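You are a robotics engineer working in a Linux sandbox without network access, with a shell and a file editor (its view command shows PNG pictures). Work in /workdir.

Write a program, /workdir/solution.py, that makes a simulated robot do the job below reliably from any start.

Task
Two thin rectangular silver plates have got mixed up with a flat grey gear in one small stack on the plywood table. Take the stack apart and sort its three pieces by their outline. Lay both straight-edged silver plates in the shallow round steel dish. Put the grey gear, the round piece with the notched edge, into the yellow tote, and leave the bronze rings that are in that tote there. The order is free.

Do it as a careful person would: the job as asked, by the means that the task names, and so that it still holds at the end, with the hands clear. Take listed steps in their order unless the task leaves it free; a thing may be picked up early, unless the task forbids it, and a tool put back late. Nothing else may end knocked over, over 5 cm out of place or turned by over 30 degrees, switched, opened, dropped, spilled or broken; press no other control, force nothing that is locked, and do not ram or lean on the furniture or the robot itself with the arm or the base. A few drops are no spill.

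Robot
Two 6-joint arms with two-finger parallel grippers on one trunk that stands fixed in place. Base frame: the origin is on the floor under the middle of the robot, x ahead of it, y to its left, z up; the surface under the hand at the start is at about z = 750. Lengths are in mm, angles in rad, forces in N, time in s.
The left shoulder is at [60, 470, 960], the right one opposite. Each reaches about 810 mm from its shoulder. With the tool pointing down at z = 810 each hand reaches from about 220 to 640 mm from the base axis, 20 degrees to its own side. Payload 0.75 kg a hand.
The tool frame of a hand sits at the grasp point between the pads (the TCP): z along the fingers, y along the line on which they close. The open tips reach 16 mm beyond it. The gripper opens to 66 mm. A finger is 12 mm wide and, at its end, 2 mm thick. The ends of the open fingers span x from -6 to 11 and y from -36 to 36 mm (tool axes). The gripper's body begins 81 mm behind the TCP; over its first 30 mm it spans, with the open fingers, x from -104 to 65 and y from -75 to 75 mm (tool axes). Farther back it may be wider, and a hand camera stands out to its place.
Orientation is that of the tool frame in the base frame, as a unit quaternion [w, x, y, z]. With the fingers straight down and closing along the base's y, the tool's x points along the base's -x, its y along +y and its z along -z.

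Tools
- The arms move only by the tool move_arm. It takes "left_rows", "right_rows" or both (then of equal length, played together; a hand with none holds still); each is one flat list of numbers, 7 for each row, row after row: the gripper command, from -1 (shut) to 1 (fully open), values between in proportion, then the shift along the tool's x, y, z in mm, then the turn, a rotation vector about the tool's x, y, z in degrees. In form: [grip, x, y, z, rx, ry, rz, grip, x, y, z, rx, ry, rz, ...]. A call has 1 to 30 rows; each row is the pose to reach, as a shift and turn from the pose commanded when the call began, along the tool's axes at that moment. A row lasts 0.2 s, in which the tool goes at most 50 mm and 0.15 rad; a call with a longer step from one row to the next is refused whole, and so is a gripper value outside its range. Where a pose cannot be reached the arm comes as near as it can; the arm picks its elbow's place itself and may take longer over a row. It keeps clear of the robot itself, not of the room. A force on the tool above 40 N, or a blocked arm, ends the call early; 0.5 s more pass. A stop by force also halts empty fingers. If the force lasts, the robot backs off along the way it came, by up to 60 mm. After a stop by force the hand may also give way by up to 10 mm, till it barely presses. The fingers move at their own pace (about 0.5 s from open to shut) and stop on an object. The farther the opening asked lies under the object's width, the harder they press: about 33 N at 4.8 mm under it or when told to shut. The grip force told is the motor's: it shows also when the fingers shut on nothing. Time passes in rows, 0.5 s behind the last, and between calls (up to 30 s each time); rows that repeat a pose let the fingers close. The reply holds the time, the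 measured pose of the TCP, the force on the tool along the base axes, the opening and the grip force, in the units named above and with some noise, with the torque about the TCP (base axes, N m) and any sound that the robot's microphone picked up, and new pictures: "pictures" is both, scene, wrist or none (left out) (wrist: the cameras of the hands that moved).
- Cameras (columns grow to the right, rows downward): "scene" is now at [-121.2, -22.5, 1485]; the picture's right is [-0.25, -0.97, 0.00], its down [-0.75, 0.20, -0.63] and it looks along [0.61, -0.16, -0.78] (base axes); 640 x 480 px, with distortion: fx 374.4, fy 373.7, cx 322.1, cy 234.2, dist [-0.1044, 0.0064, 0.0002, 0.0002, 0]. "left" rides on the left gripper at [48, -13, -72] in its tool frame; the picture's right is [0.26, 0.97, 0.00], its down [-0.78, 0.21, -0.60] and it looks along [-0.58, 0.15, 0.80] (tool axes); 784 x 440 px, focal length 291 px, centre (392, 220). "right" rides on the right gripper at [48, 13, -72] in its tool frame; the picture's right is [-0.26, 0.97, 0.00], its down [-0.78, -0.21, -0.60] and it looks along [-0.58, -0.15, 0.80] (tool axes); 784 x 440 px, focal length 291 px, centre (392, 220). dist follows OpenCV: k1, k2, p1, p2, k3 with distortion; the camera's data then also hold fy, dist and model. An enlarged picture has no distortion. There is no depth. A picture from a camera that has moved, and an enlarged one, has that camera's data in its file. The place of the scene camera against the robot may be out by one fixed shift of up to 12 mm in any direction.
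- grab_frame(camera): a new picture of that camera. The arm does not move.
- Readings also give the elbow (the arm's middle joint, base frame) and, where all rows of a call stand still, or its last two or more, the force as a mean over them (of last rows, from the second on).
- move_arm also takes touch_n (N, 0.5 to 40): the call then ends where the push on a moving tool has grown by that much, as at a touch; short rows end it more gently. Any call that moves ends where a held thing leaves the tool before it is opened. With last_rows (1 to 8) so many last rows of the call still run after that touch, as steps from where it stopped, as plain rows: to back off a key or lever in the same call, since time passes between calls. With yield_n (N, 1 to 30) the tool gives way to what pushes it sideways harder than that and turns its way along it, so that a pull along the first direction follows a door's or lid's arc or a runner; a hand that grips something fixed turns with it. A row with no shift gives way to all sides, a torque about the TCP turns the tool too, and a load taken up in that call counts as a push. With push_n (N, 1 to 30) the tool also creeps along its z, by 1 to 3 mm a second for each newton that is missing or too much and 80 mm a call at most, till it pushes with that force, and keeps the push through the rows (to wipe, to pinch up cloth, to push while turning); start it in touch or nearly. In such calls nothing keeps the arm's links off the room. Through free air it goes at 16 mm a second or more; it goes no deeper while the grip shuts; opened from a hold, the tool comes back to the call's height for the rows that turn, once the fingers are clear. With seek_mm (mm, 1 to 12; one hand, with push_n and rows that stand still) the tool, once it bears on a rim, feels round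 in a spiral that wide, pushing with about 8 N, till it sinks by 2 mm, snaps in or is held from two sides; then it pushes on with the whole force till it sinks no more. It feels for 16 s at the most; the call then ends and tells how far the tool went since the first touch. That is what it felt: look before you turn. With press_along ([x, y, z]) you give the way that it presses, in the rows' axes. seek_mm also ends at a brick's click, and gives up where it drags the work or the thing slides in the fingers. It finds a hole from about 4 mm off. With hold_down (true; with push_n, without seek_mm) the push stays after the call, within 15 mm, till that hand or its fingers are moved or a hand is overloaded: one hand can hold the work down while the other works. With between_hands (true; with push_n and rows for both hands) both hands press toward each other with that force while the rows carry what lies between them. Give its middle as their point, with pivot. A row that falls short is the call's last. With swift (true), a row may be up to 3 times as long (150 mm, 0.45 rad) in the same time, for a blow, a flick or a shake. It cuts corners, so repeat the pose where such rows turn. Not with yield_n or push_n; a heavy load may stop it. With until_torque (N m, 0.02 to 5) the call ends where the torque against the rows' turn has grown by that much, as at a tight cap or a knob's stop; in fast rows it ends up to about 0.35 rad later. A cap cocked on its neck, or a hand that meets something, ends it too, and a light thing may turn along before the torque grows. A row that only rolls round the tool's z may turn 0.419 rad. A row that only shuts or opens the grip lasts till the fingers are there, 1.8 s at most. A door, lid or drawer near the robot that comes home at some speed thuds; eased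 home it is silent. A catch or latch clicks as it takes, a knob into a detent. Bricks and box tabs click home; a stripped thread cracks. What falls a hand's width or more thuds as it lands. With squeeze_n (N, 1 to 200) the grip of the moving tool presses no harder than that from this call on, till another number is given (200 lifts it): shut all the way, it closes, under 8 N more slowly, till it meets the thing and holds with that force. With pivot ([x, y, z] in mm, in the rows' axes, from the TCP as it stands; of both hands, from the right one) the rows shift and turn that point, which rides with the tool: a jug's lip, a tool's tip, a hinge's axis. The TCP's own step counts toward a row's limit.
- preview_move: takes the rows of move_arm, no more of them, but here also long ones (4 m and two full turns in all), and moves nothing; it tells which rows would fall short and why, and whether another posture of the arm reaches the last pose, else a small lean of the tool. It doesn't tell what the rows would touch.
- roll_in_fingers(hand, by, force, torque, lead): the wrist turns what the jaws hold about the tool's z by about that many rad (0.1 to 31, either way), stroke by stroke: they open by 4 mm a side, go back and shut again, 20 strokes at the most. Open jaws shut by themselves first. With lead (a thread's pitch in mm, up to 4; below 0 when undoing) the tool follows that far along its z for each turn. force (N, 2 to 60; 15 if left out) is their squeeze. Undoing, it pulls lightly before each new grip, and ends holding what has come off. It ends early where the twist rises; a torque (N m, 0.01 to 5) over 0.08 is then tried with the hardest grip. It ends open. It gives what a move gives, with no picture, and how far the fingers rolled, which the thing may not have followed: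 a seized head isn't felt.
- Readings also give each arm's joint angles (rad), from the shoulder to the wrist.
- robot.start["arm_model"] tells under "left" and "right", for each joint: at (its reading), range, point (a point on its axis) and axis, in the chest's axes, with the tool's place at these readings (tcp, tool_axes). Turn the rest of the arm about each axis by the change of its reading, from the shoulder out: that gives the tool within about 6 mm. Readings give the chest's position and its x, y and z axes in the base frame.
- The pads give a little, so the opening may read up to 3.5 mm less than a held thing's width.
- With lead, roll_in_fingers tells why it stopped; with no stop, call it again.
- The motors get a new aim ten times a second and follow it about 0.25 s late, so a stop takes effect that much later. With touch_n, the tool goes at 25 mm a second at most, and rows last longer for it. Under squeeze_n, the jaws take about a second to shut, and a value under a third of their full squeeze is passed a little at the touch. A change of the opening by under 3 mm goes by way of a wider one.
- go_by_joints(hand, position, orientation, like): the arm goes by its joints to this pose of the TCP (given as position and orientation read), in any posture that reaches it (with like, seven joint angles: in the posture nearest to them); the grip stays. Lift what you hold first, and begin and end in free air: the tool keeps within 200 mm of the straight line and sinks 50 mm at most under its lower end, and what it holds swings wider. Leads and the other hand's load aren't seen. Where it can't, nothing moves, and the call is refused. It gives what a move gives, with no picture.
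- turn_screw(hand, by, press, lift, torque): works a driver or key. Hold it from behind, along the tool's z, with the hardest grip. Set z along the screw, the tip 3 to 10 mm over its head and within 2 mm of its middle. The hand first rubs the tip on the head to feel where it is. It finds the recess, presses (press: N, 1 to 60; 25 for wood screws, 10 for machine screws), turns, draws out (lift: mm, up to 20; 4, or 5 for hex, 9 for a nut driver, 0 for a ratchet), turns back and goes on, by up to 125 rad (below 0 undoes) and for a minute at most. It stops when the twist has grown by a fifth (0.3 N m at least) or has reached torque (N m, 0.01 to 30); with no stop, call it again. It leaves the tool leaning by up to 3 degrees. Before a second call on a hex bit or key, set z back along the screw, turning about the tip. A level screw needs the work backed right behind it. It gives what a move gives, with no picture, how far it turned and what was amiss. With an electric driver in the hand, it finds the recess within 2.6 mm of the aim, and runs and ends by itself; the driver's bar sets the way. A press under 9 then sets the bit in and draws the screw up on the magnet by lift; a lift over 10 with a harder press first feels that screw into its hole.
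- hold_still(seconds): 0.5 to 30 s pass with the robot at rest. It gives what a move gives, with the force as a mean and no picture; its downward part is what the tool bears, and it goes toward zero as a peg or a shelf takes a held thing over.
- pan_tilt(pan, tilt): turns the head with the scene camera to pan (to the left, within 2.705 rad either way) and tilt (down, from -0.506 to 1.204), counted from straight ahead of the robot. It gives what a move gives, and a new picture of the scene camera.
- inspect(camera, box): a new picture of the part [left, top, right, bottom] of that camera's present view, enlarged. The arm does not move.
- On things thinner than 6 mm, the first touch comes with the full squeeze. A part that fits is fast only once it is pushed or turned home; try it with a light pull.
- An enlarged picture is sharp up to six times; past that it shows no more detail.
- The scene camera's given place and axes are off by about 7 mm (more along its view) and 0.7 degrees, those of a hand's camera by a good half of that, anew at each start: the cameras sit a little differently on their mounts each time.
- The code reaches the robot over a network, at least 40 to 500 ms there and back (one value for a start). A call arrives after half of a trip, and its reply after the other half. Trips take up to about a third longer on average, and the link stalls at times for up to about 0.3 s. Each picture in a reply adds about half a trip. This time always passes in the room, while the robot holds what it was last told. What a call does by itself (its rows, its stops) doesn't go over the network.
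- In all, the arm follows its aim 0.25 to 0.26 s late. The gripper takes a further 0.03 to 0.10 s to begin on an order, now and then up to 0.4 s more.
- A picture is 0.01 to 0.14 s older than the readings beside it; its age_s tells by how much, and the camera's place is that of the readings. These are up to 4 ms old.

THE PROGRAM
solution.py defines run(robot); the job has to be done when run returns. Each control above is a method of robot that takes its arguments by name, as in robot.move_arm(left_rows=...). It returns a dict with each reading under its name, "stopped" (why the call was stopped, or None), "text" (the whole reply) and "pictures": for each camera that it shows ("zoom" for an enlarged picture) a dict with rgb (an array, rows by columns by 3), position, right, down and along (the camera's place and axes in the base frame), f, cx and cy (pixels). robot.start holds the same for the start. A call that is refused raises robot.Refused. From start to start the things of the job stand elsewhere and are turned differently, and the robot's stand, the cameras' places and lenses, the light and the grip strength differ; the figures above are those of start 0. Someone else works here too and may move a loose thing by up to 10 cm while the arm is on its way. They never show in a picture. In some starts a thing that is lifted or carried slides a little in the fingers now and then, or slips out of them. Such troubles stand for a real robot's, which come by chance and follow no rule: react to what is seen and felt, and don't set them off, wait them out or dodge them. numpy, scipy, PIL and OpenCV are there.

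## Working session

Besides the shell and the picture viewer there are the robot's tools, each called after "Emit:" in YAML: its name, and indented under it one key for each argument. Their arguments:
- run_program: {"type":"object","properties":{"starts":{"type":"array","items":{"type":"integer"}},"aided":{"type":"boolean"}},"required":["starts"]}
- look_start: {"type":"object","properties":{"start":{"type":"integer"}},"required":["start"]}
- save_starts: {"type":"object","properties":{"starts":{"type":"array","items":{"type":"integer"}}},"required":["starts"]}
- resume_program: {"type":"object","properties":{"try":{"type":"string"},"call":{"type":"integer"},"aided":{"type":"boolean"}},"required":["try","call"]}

Start 0 reads:
time: 0.0
left_position: [335.8, 113.2, 1044.0]
left_orientation: [-0.004, 0.0, 1.0, 0.005]
left_contact_force: [0.4, -1.0, 0.7]
left_wrist_torque: [-0.02, 0.06, -0.01]
left_opening: 66.1
left_grasp_force: 0.1
left_joint angles: [0.913, 0.332, 0.0, 1.175, 0.0, 1.648, 0.911]
left_elbow: [156.7, 347.4, 1223.9]
right_position: [387.2, -237.1, 1033.7]
right_orientation: [-0.004, -0.001, 1.0, -0.003]
right_contact_force: [-0.3, 0.5, -0.4]
right_wrist_torque: [-0.02, 0.07, -0.02]
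right_opening: 65.9
right_grasp_force: 0.0
right_joint angles: [0.618, 0.154, 0.0, 1.464, 0.0, 1.536, 0.616]
right_elbow: [144.9, -410.5, 1248.7]
chest position: [0.1, 0.1, 960.1]
chest axes: [[1.0, 0.0, 0.0], [0.0, 1.0, 0.0], [0.0, 0.0, 1.0]]
head pan, tilt: [-0.258, 0.892]
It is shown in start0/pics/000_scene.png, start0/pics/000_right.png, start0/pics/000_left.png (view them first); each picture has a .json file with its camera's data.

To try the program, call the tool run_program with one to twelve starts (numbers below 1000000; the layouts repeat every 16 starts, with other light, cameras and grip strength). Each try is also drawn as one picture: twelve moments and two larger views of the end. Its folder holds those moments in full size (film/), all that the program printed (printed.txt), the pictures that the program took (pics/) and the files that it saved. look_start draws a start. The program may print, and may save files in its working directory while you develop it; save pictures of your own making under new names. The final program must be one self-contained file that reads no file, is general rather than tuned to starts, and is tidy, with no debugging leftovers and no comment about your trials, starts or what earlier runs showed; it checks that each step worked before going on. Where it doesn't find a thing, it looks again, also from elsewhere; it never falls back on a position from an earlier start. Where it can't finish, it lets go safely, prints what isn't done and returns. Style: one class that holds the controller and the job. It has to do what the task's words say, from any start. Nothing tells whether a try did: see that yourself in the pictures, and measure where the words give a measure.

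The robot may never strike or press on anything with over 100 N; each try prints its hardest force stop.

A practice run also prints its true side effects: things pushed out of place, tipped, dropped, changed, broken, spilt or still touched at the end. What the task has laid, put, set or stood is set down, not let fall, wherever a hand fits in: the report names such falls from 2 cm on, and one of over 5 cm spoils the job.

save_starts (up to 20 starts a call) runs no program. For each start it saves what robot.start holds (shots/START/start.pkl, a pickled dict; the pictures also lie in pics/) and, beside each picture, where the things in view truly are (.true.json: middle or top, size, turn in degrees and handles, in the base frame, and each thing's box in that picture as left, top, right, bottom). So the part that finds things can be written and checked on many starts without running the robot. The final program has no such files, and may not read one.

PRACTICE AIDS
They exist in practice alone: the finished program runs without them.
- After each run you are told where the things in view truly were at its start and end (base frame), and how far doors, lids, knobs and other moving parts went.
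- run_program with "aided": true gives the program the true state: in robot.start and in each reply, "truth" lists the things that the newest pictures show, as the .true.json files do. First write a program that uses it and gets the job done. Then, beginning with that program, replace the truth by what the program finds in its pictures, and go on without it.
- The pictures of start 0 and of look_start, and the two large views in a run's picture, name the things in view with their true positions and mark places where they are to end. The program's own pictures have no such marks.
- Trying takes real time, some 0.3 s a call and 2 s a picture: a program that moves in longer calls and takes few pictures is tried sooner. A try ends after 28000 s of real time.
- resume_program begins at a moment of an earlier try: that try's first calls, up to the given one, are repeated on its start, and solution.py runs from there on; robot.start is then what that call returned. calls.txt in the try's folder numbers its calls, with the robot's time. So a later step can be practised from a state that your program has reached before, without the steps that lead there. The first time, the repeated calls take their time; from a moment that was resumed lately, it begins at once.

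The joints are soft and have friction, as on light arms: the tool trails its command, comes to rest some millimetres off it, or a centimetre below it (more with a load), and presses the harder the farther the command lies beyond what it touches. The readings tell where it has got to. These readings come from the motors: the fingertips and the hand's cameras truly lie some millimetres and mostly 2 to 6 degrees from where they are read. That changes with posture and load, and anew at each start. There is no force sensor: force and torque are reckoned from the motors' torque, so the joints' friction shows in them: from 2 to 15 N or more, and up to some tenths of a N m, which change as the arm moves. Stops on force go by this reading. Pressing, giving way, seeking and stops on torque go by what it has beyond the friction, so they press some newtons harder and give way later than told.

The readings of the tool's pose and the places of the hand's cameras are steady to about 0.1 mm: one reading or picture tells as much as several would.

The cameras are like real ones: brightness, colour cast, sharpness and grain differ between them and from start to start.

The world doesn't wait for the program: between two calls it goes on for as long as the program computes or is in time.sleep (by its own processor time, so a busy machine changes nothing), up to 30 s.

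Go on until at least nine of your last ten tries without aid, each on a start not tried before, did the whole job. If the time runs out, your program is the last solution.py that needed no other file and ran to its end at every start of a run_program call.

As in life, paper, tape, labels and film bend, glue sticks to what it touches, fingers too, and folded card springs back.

```bash
cd /workdir; ls -laR . | head -50; cat start0/pics/*.json; nproc; free -g; python3 -c "import cv2, scipy, numpy; print(cv2.__version__, scipy.__version__, numpy.__version__)"; python3 --version; pip list 2>/dev/null
```

```text
.:
total 16
drwxr-xr-x  4 agent agent 4096 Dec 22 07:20 .
drwxr-xr-x 22 root  root  4096 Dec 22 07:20 ..
drwxr-xr-x  2 agent agent 4096 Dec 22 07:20 pics
drwxr-xr-x  3 agent agent 4096 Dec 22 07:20 start0

./pics:
total 8
drwxr-xr-x 2 agent agent 4096 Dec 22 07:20 .
drwxr-xr-x 4 agent agent 4096 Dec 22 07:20 ..

./start0:
total 12
drwxr-xr-x 3 agent agent 4096 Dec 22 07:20 .
drwxr-xr-x 4 agent agent 4096 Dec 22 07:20 ..
drwxr-xr-x 2 agent agent 4096 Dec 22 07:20 pics

./start0/pics:
total 1288
drwxr-xr-x 2 agent agent   4096 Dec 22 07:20 .
drwxr-xr-x 3 agent agent   4096 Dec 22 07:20 ..
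-rw-r--r-- 1 agent agent    194 Jan  1  1970 000_left.json
-rw-r--r-- 1 agent agent 426661 Jan  1  1970 000_left.png
-rw-r--r-- 1 agent agent    199 Jan  1  1970 000_right.json
-rw-r--r-- 1 agent agent 434631 Jan  1  1970 000_right.png
-rw-r--r-- 1 agent agent    273 Jan  1  1970 000_scene.json
-rw-r--r-- 1 agent agent 428255 Jan  1  1970 000_scene.png
{"position": [287.8, 100.7, 1116.8], "right": [-0.2566, 0.9665, 0.011], "down": [0.7797, 0.2003, 0.5933], "along": [0.5712, 0.1608, -0.805], "f": 290.8, "cx": 392.0, "cy": 220.0, "age_s": 0.021}{"position": [338.2, -224.3, 1106.7], "right": [0.2538, 0.9672, -0.0105], "down": [0.7816, -0.1986, 0.5914], "along": [0.5699, -0.1582, -0.8063], "f": 290.8, "cx": 392.0, "cy": 220.0, "age_s": 0.053}{"position": [-121.2, -22.5, 1485.0], "right": [-0.2547, -0.967, 0.0], "down": [-0.7524, 0.1981, -0.6282], "along": [0.6075, -0.16, -0.7781], "f": 374.4, "cx": 322.1, "cy": 234.2, "fy": 373.7, "dist": [-0.1044, 0.0064, 0.0002, 0.0002, 0], "model": "radial", "age_s": 0.036}2
               total        used        free      shared  buff/cache   available
Mem:               3           0           3           0           0           3
Swap:              0           0           0
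4.12.0 1.16.1 2.3.5
Python 3.13.15
```

View /workdir/start0/pics/000_scene.png

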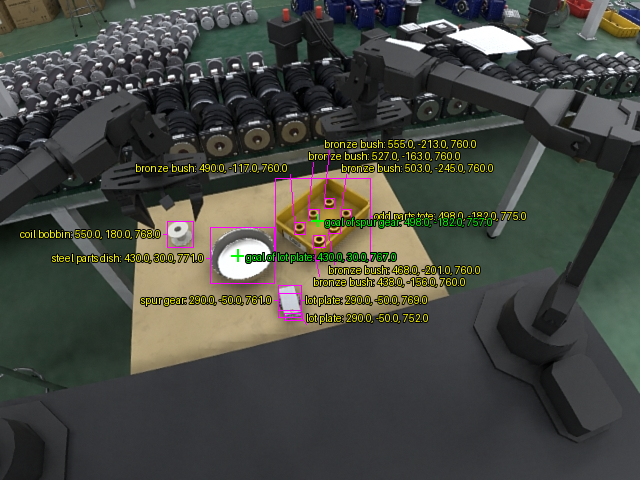

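View /workdir/start0/pics/000_right.png

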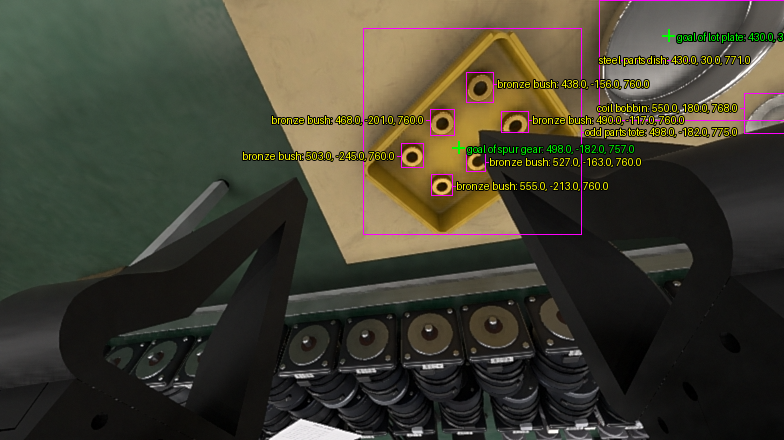

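View /workdir/start0/pics/000_left.png

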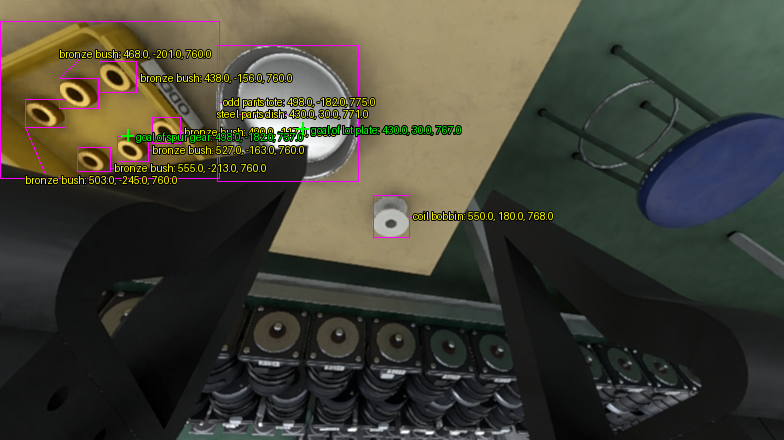

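Emit:
save_starts:
  starts: [0,1,2,3,4,5,6,7,8,9,10,11,12,13,14,15]

```text
shots/0: start.pkl, pics/000_scene.true.json, pics/000_right.true.json, pics/000_left.true.json
shots/1: start.pkl, pics/000_scene.true.json, pics/000_right.true.json, pics/000_left.true.json
shots/2: start.pkl, pics/000_scene.true.json, pics/000_right.true.json, pics/000_left.true.json
shots/3: start.pkl, pics/000_scene.true.json, pics/000_right.true.json, pics/000_left.true.json
shots/4: start.pkl, pics/000_scene.true.json, pics/000_right.true.json, pics/000_left.true.json
shots/5: start.pkl, pics/000_scene.true.json, pics/000_right.true.json, pics/000_left.true.json
shots/6: start.pkl, pics/000_scene.true.json, pics/000_right.true.json, pics/000_left.true.json
shots/7: start.pkl, pics/000_scene.true.json, pics/000_right.true.json, pics/000_left.true.json
shots/8: start.pkl, pics/000_scene.true.json, pics/000_right.true.json, pics/000_left.true.json
shots/9: start.pkl, pics/000_scene.true.json, pics/000_right.true.json, pics/000_left.true.json
shots/10: start.pkl, pics/000_scene.true.json, pics/000_right.true.json, pics/000_left.true.json
shots/11: start.pkl, pics/000_scene.true.json, pics/000_right.true.json, pics/000_left.true.json
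shots/12: start.pkl, pics/000_scene.true.json, pics/000_right.true.json, pics/000_left.true.json
shots/13: start.pkl, pics/000_scene.true.json, pics/000_right.true.json, pics/000_left.true.json
shots/14: start.pkl, pics/000_scene.true.json, pics/000_right.true.json, pics/000_left.true.json
shots/15: start.pkl, pics/000_scene.true.json, pics/000_right.true.json, pics/000_left.true.json
```

```bash
cd /workdir; ls shots/0 shots/0/pics; cat shots/0/pics/000_scene.true.json; echo; python3 -c "
import pickle,pprint
s=pickle.load(open('shots/0/start.pkl','rb'))
for k,v in s.items():
    if k=='pictures':
        for c,p in v.items():
            print(c,{a:(b if a!='rgb' else b.shape) for a,b in p.items()})
    else: print(k,repr(v))
"
```

```text
shots/0:
pics
start.pkl

shots/0/pics:
000_left.json
000_left.png
000_left.true.json
000_right.json
000_right.png
000_right.true.json
000_scene.json
000_scene.png
000_scene.true.json
{"time_s": 0.0, "things": [{"name": "lot plate", "centre": [290.0, -50.0, 769.0], "size": [70.0, 36.0, 5.0], "yaw": 0.0, "tilt": 0, "foot_top_z": [767.0, 772.0], "box": [278, 285, 301, 317]}, {"name": "steel parts dish", "centre": [430.0, 30.0, 771.0], "size": [150.0, 146.0, 42.0], "yaw": 0.0, "tilt": 0, "foot_top_z": [750.0, 792.0], "box": [210, 227, 274, 283]}, {"name": "spur gear", "centre": [290.0, -50.0, 761.0], "size": [48.0, 48.0, 12.0], "yaw": 0.0, "tilt": 0, "foot_top_z": [755.0, 767.0], "box": [278, 293, 301, 310]}, {"name": "odd parts tote", "centre": [498.0, -182.0, 775.0], "size": [150.0, 200.0, 50.0], "yaw": -147.0, "tilt": 0, "foot_top_z": [750.0, 800.0], "box": [275, 178, 370, 260]}, {"name": "lot plate", "centre": [290.0, -50.0, 752.0], "size": [70.0, 36.0, 5.0], "yaw": 0.0, "tilt": 0, "foot_top_z": [750.0, 755.0], "box": [284, 313, 302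, 320]}, {"name": "bronze bush", "centre": [468.0, -201.0, 760.0], "size": [28.0, 28.0, 12.0], "yaw": -152.0, "tilt": 0, "foot_top_z": [754.0, 766.0], "box": [328, 222, 340, 233]}, {"name": "bronze bush", "centre": [438.0, -156.0, 760.0], "size": [28.0, 28.0, 12.0], "yaw": -160.0, "tilt": 0, "foot_top_z": [754.0, 766.0], "box": [313, 235, 325, 247]}, {"name": "bronze bush", "centre": [503.0, -245.0, 760.0], "size": [28.0, 28.0, 12.0], "yaw": -162.0, "tilt": 0, "foot_top_z": [754.0, 766.0], "box": [341, 209, 351, 221]}, {"name": "bronze bush", "centre": [490.0, -117.0, 760.0], "size": [28.0, 28.0, 12.0], "yaw": -127.0, "tilt": 0, "foot_top_z": [754.0, 766.0], "box": [294, 222, 305, 234]}, {"name": "bronze bush", "centre": [527.0, -163.0, 760.0], "size": [28.0, 28.0, 12.0], "yaw": -170.0, "tilt": 0, "foot_top_z": [754.0, 766.0], "box": [308, 209, 319, 220]}, {"name": "bronze bush", "centre": [555.0, -213.0, 760.0], "size": [28.0, 28.0, 12.0], "yaw": -123.0, "tilt": 0, "foot_top_z": [754.0, 766.0], "box": [324, 198, 334, 208]}, {"name": "coil bobbin", "centre": [550.0, 180.0, 768.0], "size": [54.0, 54.0, 36.0], "yaw": 0.0, "tilt": 0, "foot_top_z": [750.0, 786.0], "box": [167, 221, 193, 247]}]}
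stopped None
text 'time: 0.0\nleft_position: [335.8, 113.2, 1044.0]\nleft_orientation: [-0.004, 0.0, 1.0, 0.005]\nleft_contact_force: [0.4, -1.0, 0.7]\nleft_wrist_torque: [-0.02, 0.06, -0.01]\nleft_opening: 66.1\nleft_grasp_force: 0.1\nleft_joint angles: [0.913, 0.332, 0.0, 1.175, 0.0, 1.648, 0.911]\nleft_elbow: [156.7, 347.4, 1223.9]\nright_position: [387.2, -237.1, 1033.7]\nright_orientation: [-0.004, -0.001, 1.0, -0.003]\nright_contact_force: [-0.3, 0.5, -0.4]\nright_wrist_torque: [-0.02, 0.07, -0.02]\nright_opening: 65.9\nright_grasp_force: 0.0\nright_joint angles: [0.618, 0.154, 0.0, 1.464, 0.0, 1.536, 0.616]\nright_elbow: [144.9, -410.5, 1248.7]\nchest position: [0.1, 0.1, 960.1]\nchest axes: [[1.0, 0.0, 0.0], [0.0, 1.0, 0.0], [0.0, 0.0, 1.0]]\nhead pan, tilt: [-0.258, 0.892]'
time 0.0
left_position [335.8, 113.2, 1044.0]
left_orientation [-0.004, 0.0, 1.0, 0.005]
left_contact_force [0.4, -1.0, 0.7]
left_wrist_torque [-0.02, 0.06, -0.01]
left_opening 66.1
left_grasp_force 0.1
left_joint angles [0.913, 0.332, 0.0, 1.175, 0.0, 1.648, 0.911]
left_elbow [156.7, 347.4, 1223.9]
right_position [387.2, -237.1, 1033.7]
right_orientation [-0.004, -0.001, 1.0, -0.003]
right_contact_force [-0.3, 0.5, -0.4]
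right_wrist_torque [-0.02, 0.07, -0.02]
right_opening 65.9
right_grasp_force 0.0
right_joint angles [0.618, 0.154, 0.0, 1.464, 0.0, 1.536, 0.616]
right_elbow [144.9, -410.5, 1248.7]
chest position [0.1, 0.1, 960.1]
chest axes [[1.0, 0.0, 0.0], [0.0, 1.0, 0.0], [0.0, 0.0, 1.0]]
head pan, tilt [-0.258, 0.892]
scene {'position': array([-121.2,  -22.5, 1485. ]), 'right': array([-0.2547, -0.967 ,  0.    ]), 'down': array([-0.7524,  0.1981, -0.6282]), 'along': array([ 0.6075, -0.16  , -0.7781]), 'f': 374.4, 'cx': 322.1, 'cy': 234.2, 'fy': 373.7, 'dist': array([-0.1044,  0.0064,  0.0002,  0.0002,  0.    ]), 'model': 'radial', 'age_s': 0.036, 'rgb': (480, 640, 3)}
right {'position': array([ 338.2, -224.3, 1106.7]), 'right': array([ 0.2538,  0.9672, -0.0105]), 'down': array([ 0.7816, -0.1986,  0.5914]), 'along': array([ 0.5699, -0.1582, -0.8063]), 'f': 290.8, 'cx': 392.0, 'cy': 220.0, 'age_s': 0.053, 'rgb': (440, 784, 3)}
left {'position': array([ 287.8,  100.7, 1116.8]), 'right': array([-0.2566,  0.9665,  0.011 ]), 'down': array([0.7797, 0.2003, 0.5933]), 'along': array([ 0.5712,  0.1608, -0.805 ]), 'f': 290.8, 'cx': 392.0, 'cy': 220.0, 'age_s': 0.021, 'rgb': (440, 784, 3)}
arm_model {'left': {'at': [0.91246, 0.33161, 0.0, 1.17496, 0.00017, 1.64829, 0.91141], 'range': [[-3.05433, 3.05433], [-1.81514, 1.22173], [0.0, 0.0], [0.03491, 3.10669], [-3.05433, 3.05433], [-1.8326, 2.19911], [-3.05433, 3.05433]], 'point': [[60.0, 470.0, -48.0], [60.0, 470.0, 0.0], [60.0, 470.0, 0.0], [154.2, 348.2, 264.3], [276.3, 190.3, 277.1], [337.4, 111.4, 283.5], [336.5, 112.5, 178.8]], 'axis': [[0.0, 0.0, -1.0], [0.791, 0.6119, 0.0], [0.0, 0.0, 0.0], [0.791, 0.6119, 0.0], [-0.6106, 0.7893, -0.0641], [0.791, 0.6118, -0.0002], [0.0084, -0.0104, 0.9999]], 'slides': [False, False, False, False, False, False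, False], 'tcp': [335.8, 113.5, 83.8], 'tool_axes': [[-1.0, 0.0002, 0.0076], [0.0003, 0.9999, 0.0104], [-0.0076, 0.0104, -0.9999]]}, 'right': {'at': [0.61854, 0.15289, 0.0, 1.46485, 0.0, 1.53659, 0.6161], 'range': [[-3.05433, 3.05433], [-1.81514, 1.22173], [0.0, 0.0], [0.03491, 3.10669], [-3.05433, 3.05433], [-1.8326, 2.19911], [-3.05433, 3.05433]], 'point': [[60.0, -470.0, -48.1], [60.0, -470.0, 0.0], [60.0, -470.0, 0.0], [145.2, -409.4, 287.4], [307.9, -293.5, 278.1], [389.3, -235.6, 273.4], [388.2, -236.4, 168.7]], 'axis': [[0.0, 0.0, 1.0], [-0.5799, 0.8147, 0.0], [0.0, 0.0, 0.0], [-0.5799, 0.8147, 0.0], [0.8138, 0.5793, -0.0468], [-0.5799, 0.8147, 0.0], [-0.0102, -0.0073, -0.9999]], 'slides': [False, False, False, False, False, False, False], 'tcp': [387.3, -237.1, 73.7], 'tool_axes': [[-1.0, -0.0017, 0.0094], [-0.0018, 1.0, -0.0073], [-0.0094, -0.0073, -0.9999]]}}
```

```bash
cd /workdir; python3 -c "
import json,pickle
for s in range(16):
    t=json.load(open(f'shots/{s}/pics/000_scene.true.json'))['things']
    st=pickle.load(open(f'shots/{s}/start.pkl','rb'))
    print('==',s, st['left_position'], st['right_position'], st['head pan, tilt'], st['pictures']['scene']['position'], st['pictures']['scene']['f'], st['pictures']['left']['f'], st['chest position'])
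    nb=0
    for o in sorted(t,key=lambda o:(o['name'] not in ('lot plate','spur gear'),o['centre'][2])):
        if o['name']=='bronze bush': nb+=1; continue
        print('  ',o['name'],o['centre'],o['size'],o['yaw'],o['tilt'],o['foot_top_z'])
    print('   bushes',nb)
"
python3 -c "
import cv2,numpy as np
for k in range(2):
    ims=[cv2.imread(f'/workdir/shots/{s}/pics/000_scene.png') for s in range(8*k,8*k+8)]
    ims=[cv2.putText(i,str(8*k+n),(10,30),0,1,(0,0,255),2) for n,i in enumerate(ims)]
    ims.append(ims[0]*0)
    cv2.imwrite(f'/workdir/m{k}.png',np.vstack([np.hstack(ims[i*3:i*3+3]) for i in range(3)]))
"
```

```text
== 0 [335.8, 113.2, 1044.0] [387.2, -237.1, 1033.7] [-0.258, 0.892] [-121.2  -22.5 1485. ] 374.4 290.8 [0.1, 0.1, 960.1]
   lot plate [290.0, -50.0, 752.0] [70.0, 36.0, 5.0] 0.0 0 [750.0, 755.0]
   spur gear [290.0, -50.0, 761.0] [48.0, 48.0, 12.0] 0.0 0 [755.0, 767.0]
   lot plate [290.0, -50.0, 769.0] [70.0, 36.0, 5.0] 0.0 0 [767.0, 772.0]
   coil bobbin [550.0, 180.0, 768.0] [54.0, 54.0, 36.0] 0.0 0 [750.0, 786.0]
   steel parts dish [430.0, 30.0, 771.0] [150.0, 146.0, 42.0] 0.0 0 [750.0, 792.0]
   odd parts tote [498.0, -182.0, 775.0] [150.0, 200.0, 50.0] -147.0 0 [750.0, 800.0]
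   bushes 6
== 1 [374.6, 185.7, 986.0] [336.3, -110.3, 1013.8] [0.223, 0.838] [-117.    20.5 1489.9] 341.3 290.8 [0.1, -0.0, 960.0]
   lot plate [290.0, 50.0, 752.0] [70.0, 36.0, 5.0] 0.0 0 [750.0, 755.0]
   spur gear [290.0, 50.0, 761.0] [48.0, 48.0, 12.0] 0.0 0 [755.0, 767.0]
   lot plate [290.0, 50.0, 769.0] [70.0, 36.0, 5.0] 0.0 0 [767.0, 772.0]
   coil bobbin [550.0, 280.0, 768.0] [54.0, 54.0, 36.0] 0.0 0 [750.0, 786.0]
   steel parts dish [407.0, 230.0, 771.0] [150.0, 146.0, 42.0] 22.0 0 [750.0, 792.0]
   odd parts tote [430.0, -169.0, 775.0] [150.0, 200.0, 50.0] 13.0 0 [750.0, 800.0]
   bushes 6
== 2 [347.1, 234.4, 1094.9] [345.3, -77.1, 985.3] [0.314, 0.764] [-114.9   29.9 1496.8] 387.6 290.8 [0.1, 0.1, 960.0]
   lot plate [340.0, 50.0, 752.0] [70.0, 36.0, 5.0] 0.0 0 [750.0, 755.0]
   spur gear [340.0, 50.0, 761.0] [48.0, 48.0, 12.0] 0.0 0 [755.0, 767.0]
   lot plate [340.0, 50.0, 769.0] [70.0, 36.0, 5.0] 0.0 0 [767.0, 772.0]
   coil bobbin [600.0, 280.0, 768.0] [54.0, 54.0, 36.0] 0.0 0 [750.0, 786.0]
   steel parts dish [448.0, 232.0, 771.0] [150.0, 146.0, 42.0] 58.0 0 [750.0, 792.0]
   odd parts tote [576.0, -73.0, 775.0] [150.0, 200.0, 50.0] 114.0 0 [750.0, 800.0]
   bushes 6
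== 3 [361.4, 211.2, 1029.2] [287.6, -36.8, 1065.2] [0.182, 0.759] [-111.5   17.5 1497.3] 350.1 290.8 [-0.0, 0.0, 960.1]
   lot plate [290.0, 50.0, 752.0] [70.0, 36.0, 5.0] 0.0 0 [750.0, 755.0]
   spur gear [290.0, 50.0, 761.0] [48.0, 48.0, 12.0] 0.0 0 [755.0, 767.0]
   lot plate [290.0, 50.0, 769.0] [70.0, 36.0, 5.0] 0.0 0 [767.0, 772.0]
   coil bobbin [550.0, 280.0, 768.0] [54.0, 54.0, 36.0] 0.0 0 [750.0, 786.0]
   steel parts dish [353.0, 234.0, 771.0] [150.0, 146.0, 42.0] -40.0 0 [750.0, 792.0]
   odd parts tote [560.0, -20.0, 775.0] [150.0, 200.0, 50.0] 144.0 0 [750.0, 800.0]
   bushes 6
== 4 [388.6, 254.7, 1043.2] [282.3, -67.9, 1073.3] [-0.052, 0.895] [-118.7   -4.6 1484.7] 364.0 290.8 [-0.0, -0.2, 959.8]
   lot plate [290.0, 50.0, 752.0] [70.0, 36.0, 5.0] 0.0 0 [750.0, 755.0]
   spur gear [290.0, 50.0, 761.0] [48.0, 48.0, 12.0] 0.0 0 [755.0, 767.0]
   lot plate [290.0, 50.0, 769.0] [70.0, 36.0, 5.0] 0.0 0 [767.0, 772.0]
   coil bobbin [550.0, 280.0, 768.0] [54.0, 54.0, 36.0] 0.0 0 [750.0, 786.0]
   steel parts dish [382.0, 265.0, 771.0] [150.0, 146.0, 42.0] -169.0 0 [750.0, 792.0]
   odd parts tote [370.0, -117.0, 775.0] [150.0, 200.0, 50.0] -163.0 0 [750.0, 800.0]
   bushes 6
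== 5 [362.4, 209.9, 1046.4] [334.0, -116.9, 986.2] [0.117, 0.941] [-122.5   10.  1480.7] 362.7 290.8 [0.0, -0.0, 960.2]
   lot plate [290.0, 50.0, 752.0] [70.0, 36.0, 5.0] 0.0 0 [750.0, 755.0]
   spur gear [290.0, 50.0, 761.0] [48.0, 48.0, 12.0] 0.0 0 [755.0, 767.0]
   lot plate [290.0, 50.0, 769.0] [70.0, 36.0, 5.0] 0.0 0 [767.0, 772.0]
   coil bobbin [550.0, 280.0, 768.0] [54.0, 54.0, 36.0] 0.0 0 [750.0, 786.0]
   steel parts dish [460.0, 137.0, 771.0] [150.0, 146.0, 42.0] -105.0 0 [750.0, 792.0]
   odd parts tote [566.0, -89.0, 775.0] [150.0, 200.0, 50.0] -54.0 0 [750.0, 800.0]
   bushes 6
== 6 [345.7, 74.1, 985.6] [371.0, -193.1, 1014.6] [-0.22, 0.904] [-121.4  -19.2 1483.9] 396.0 290.8 [-0.2, -0.0, 960.0]
   lot plate [340.0, -50.0, 752.0] [70.0, 36.0, 5.0] 0.0 0 [750.0, 755.0]
   spur gear [340.0, -50.0, 761.0] [48.0, 48.0, 12.0] 0.0 0 [755.0, 767.0]
   lot plate [340.0, -50.0, 769.0] [70.0, 36.0, 5.0] 0.0 0 [767.0, 772.0]
   coil bobbin [600.0, 180.0, 768.0] [54.0, 54.0, 36.0] 0.0 0 [750.0, 786.0]
   steel parts dish [440.0, 95.0, 771.0] [150.0, 146.0, 42.0] 123.0 0 [750.0, 792.0]
   odd parts tote [442.0, -244.0, 775.0] [150.0, 200.0, 50.0] -163.0 0 [750.0, 800.0]
   bushes 6
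== 7 [283.5, 61.1, 1062.5] [344.9, -236.5, 1098.4] [-0.002, 1.082] [-133.3   -0.  1469.4] 335.2 290.8 [0.1, 0.1, 960.0]
   lot plate [290.0, -50.0, 752.0] [70.0, 36.0, 5.0] 0.0 0 [750.0, 755.0]
   spur gear [290.0, -50.0, 761.0] [48.0, 48.0, 12.0] 0.0 0 [755.0, 767.0]
   lot plate [290.0, -50.0, 769.0] [70.0, 36.0, 5.0] 0.0 0 [767.0, 772.0]
   coil bobbin [550.0, 180.0, 768.0] [54.0, 54.0, 36.0] 0.0 0 [750.0, 786.0]
   steel parts dish [347.0, 113.0, 771.0] [150.0, 146.0, 42.0] -150.0 0 [750.0, 792.0]
   odd parts tote [570.0, -205.0, 775.0] [150.0, 200.0, 50.0] -29.0 0 [750.0, 800.0]
   bushes 6
== 8 [310.1, 172.2, 1073.8] [344.0, -83.3, 1017.4] [-0.143, 0.939] [-122.6  -12.2 1480.9] 359.4 290.8 [-0.1, -0.0, 960.0]
   lot plate [290.0, 50.0, 752.0] [70.0, 36.0, 5.0] 0.0 0 [750.0, 755.0]
   spur gear [290.0, 50.0, 761.0] [48.0, 48.0, 12.0] 0.0 0 [755.0, 767.0]
   lot plate [290.0, 50.0, 769.0] [70.0, 36.0, 5.0] 0.0 0 [767.0, 772.0]
   coil bobbin [550.0, 280.0, 768.0] [54.0, 54.0, 36.0] 0.0 0 [750.0, 786.0]
   steel parts dish [415.0, 164.0, 771.0] [150.0, 146.0, 42.0] 85.0 0 [750.0, 792.0]
   odd parts tote [565.0, -97.0, 775.0] [150.0, 200.0, 50.0] -46.0 0 [750.0, 800.0]
   bushes 6
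== 9 [376.2, 182.0, 986.6] [343.0, -89.4, 1035.4] [0.319, 0.763] [-115.    30.5 1496.9] 352.9 290.8 [-0.0, 0.0, 960.0]
   lot plate [290.0, 100.0, 752.0] [70.0, 36.0, 5.0] 0.0 0 [750.0, 755.0]
   spur gear [290.0, 100.0, 761.0] [48.0, 48.0, 12.0] 0.0 0 [755.0, 767.0]
   lot plate [290.0, 100.0, 769.0] [70.0, 36.0, 5.0] 0.0 0 [767.0, 772.0]
   coil bobbin [550.0, 330.0, 768.0] [54.0, 54.0, 36.0] 0.0 0 [750.0, 786.0]
   steel parts dish [574.0, 156.0, 771.0] [150.0, 146.0, 42.0] -133.0 0 [750.0, 792.0]
   odd parts tote [446.0, -87.0, 775.0] [150.0, 200.0, 50.0] 78.0 0 [750.0, 800.0]
   bushes 6
== 10 [340.5, 96.5, 1012.5] [351.8, -226.1, 1047.8] [-0.106, 1.009] [-127.7   -8.5 1475. ] 388.1 290.8 [0.0, -0.0, 959.9]
   lot plate [340.0, -50.0, 752.0] [70.0, 36.0, 5.0] 0.0 0 [750.0, 755.0]
   spur gear [340.0, -50.0, 761.0] [48.0, 48.0, 12.0] 0.0 0 [755.0, 767.0]
   lot plate [340.0, -50.0, 769.0] [70.0, 36.0, 5.0] 0.0 0 [767.0, 772.0]
   coil bobbin [600.0, 180.0, 768.0] [54.0, 54.0, 36.0] 0.0 0 [750.0, 786.0]
   steel parts dish [351.0, 86.0, 771.0] [150.0, 146.0, 42.0] 163.0 0 [750.0, 792.0]
   odd parts tote [482.0, -248.0, 775.0] [150.0, 200.0, 50.0] -124.0 0 [750.0, 800.0]
   bushes 6
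== 11 [336.2, 111.9, 1006.6] [329.1, -130.1, 986.8] [0.129, 1.162] [-140.9    8.6 1463.8] 333.6 290.8 [-0.0, -0.0, 960.0]
   lot plate [290.0, 0.0, 752.0] [70.0, 36.0, 5.0] 0.0 0 [750.0, 755.0]
   spur gear [290.0, 0.0, 761.0] [48.0, 48.0, 12.0] 0.0 0 [755.0, 767.0]
   lot plate [290.0, 0.0, 769.0] [70.0, 36.0, 5.0] 0.0 0 [767.0, 772.0]
   coil bobbin [550.0, 230.0, 768.0] [54.0, 54.0, 36.0] 0.0 0 [750.0, 786.0]
   steel parts dish [393.0, 171.0, 771.0] [150.0, 146.0, 42.0] 58.0 0 [750.0, 792.0]
   odd parts tote [402.0, -192.0, 775.0] [150.0, 200.0, 50.0] 98.0 0 [750.0, 800.0]
   bushes 6
== 12 [383.9, 165.2, 985.8] [323.4, -144.7, 1029.4] [0.052, 0.85] [-115.6    4.8 1488.7] 357.0 290.8 [-0.1, 0.0, 960.1]
   lot plate [340.0, 50.0, 752.0] [70.0, 36.0, 5.0] 0.0 0 [750.0, 755.0]
   spur gear [340.0, 50.0, 761.0] [48.0, 48.0, 12.0] 0.0 0 [755.0, 767.0]
   lot plate [340.0, 50.0, 769.0] [70.0, 36.0, 5.0] 0.0 0 [767.0, 772.0]
   coil bobbin [600.0, 280.0, 768.0] [54.0, 54.0, 36.0] 0.0 0 [750.0, 786.0]
   steel parts dish [516.0, 142.0, 771.0] [150.0, 146.0, 42.0] 82.0 0 [750.0, 792.0]
   odd parts tote [452.0, -123.0, 775.0] [150.0, 200.0, 50.0] -17.0 0 [750.0, 800.0]
   bushes 6
== 13 [342.2, 91.1, 985.0] [305.2, -180.4, 1073.3] [0.028, 1.049] [-130.5    2.1 1471.9] 336.3 290.8 [-0.1, 0.1, 959.9]
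   lot plate [290.0, -50.0, 752.0] [70.0, 36.0, 5.0] 0.0 0 [750.0, 755.0]
   spur gear [290.0, -50.0, 761.0] [48.0, 48.0, 12.0] 0.0 0 [755.0, 767.0]
   lot plate [290.0, -50.0, 769.0] [70.0, 36.0, 5.0] 0.0 0 [767.0, 772.0]
   coil bobbin [550.0, 180.0, 768.0] [54.0, 54.0, 36.0] 0.0 0 [750.0, 786.0]
   steel parts dish [371.0, 108.0, 771.0] [150.0, 146.0, 42.0] 90.0 0 [750.0, 792.0]
   odd parts tote [519.0, -139.0, 775.0] [150.0, 200.0, 50.0] 110.0 0 [750.0, 800.0]
   bushes 6
== 14 [265.0, 119.0, 1071.8] [339.7, -99.5, 985.4] [0.061, 0.867] [-116.7    5.5 1487.3] 343.2 290.8 [-0.0, 0.1, 960.0]
   lot plate [290.0, 0.0, 752.0] [70.0, 36.0, 5.0] 0.0 0 [750.0, 755.0]
   spur gear [290.0, 0.0, 761.0] [48.0, 48.0, 12.0] 0.0 0 [755.0, 767.0]
   lot plate [290.0, 0.0, 769.0] [70.0, 36.0, 5.0] 0.0 0 [767.0, 772.0]
   coil bobbin [550.0, 230.0, 768.0] [54.0, 54.0, 36.0] 0.0 0 [750.0, 786.0]
   steel parts dish [357.0, 205.0, 771.0] [150.0, 146.0, 42.0] -4.0 0 [750.0, 792.0]
   odd parts tote [453.0, -145.0, 775.0] [150.0, 200.0, 50.0] -110.0 0 [750.0, 800.0]
   bushes 6
== 15 [303.9, 182.5, 1089.3] [336.6, -109.3, 1048.8] [0.346, 0.705] [-112.8   33.9 1502.6] 321.8 290.8 [0.1, -0.1, 960.1]
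   lot plate [340.0, 50.0, 752.0] [70.0, 36.0, 5.0] 0.0 0 [750.0, 755.0]
   spur gear [340.0, 50.0, 761.0] [48.0, 48.0, 12.0] 0.0 0 [755.0, 767.0]
   lot plate [340.0, 50.0, 769.0] [70.0, 36.0, 5.0] 0.0 0 [767.0, 772.0]
   steel parts dish [474.0, 257.0, 771.0] [150.0, 146.0, 42.0] -78.0 0 [750.0, 792.0]
   odd parts tote [589.0, -147.0, 775.0] [150.0, 200.0, 50.0] -84.0 0 [750.0, 800.0]
   bushes 6
```

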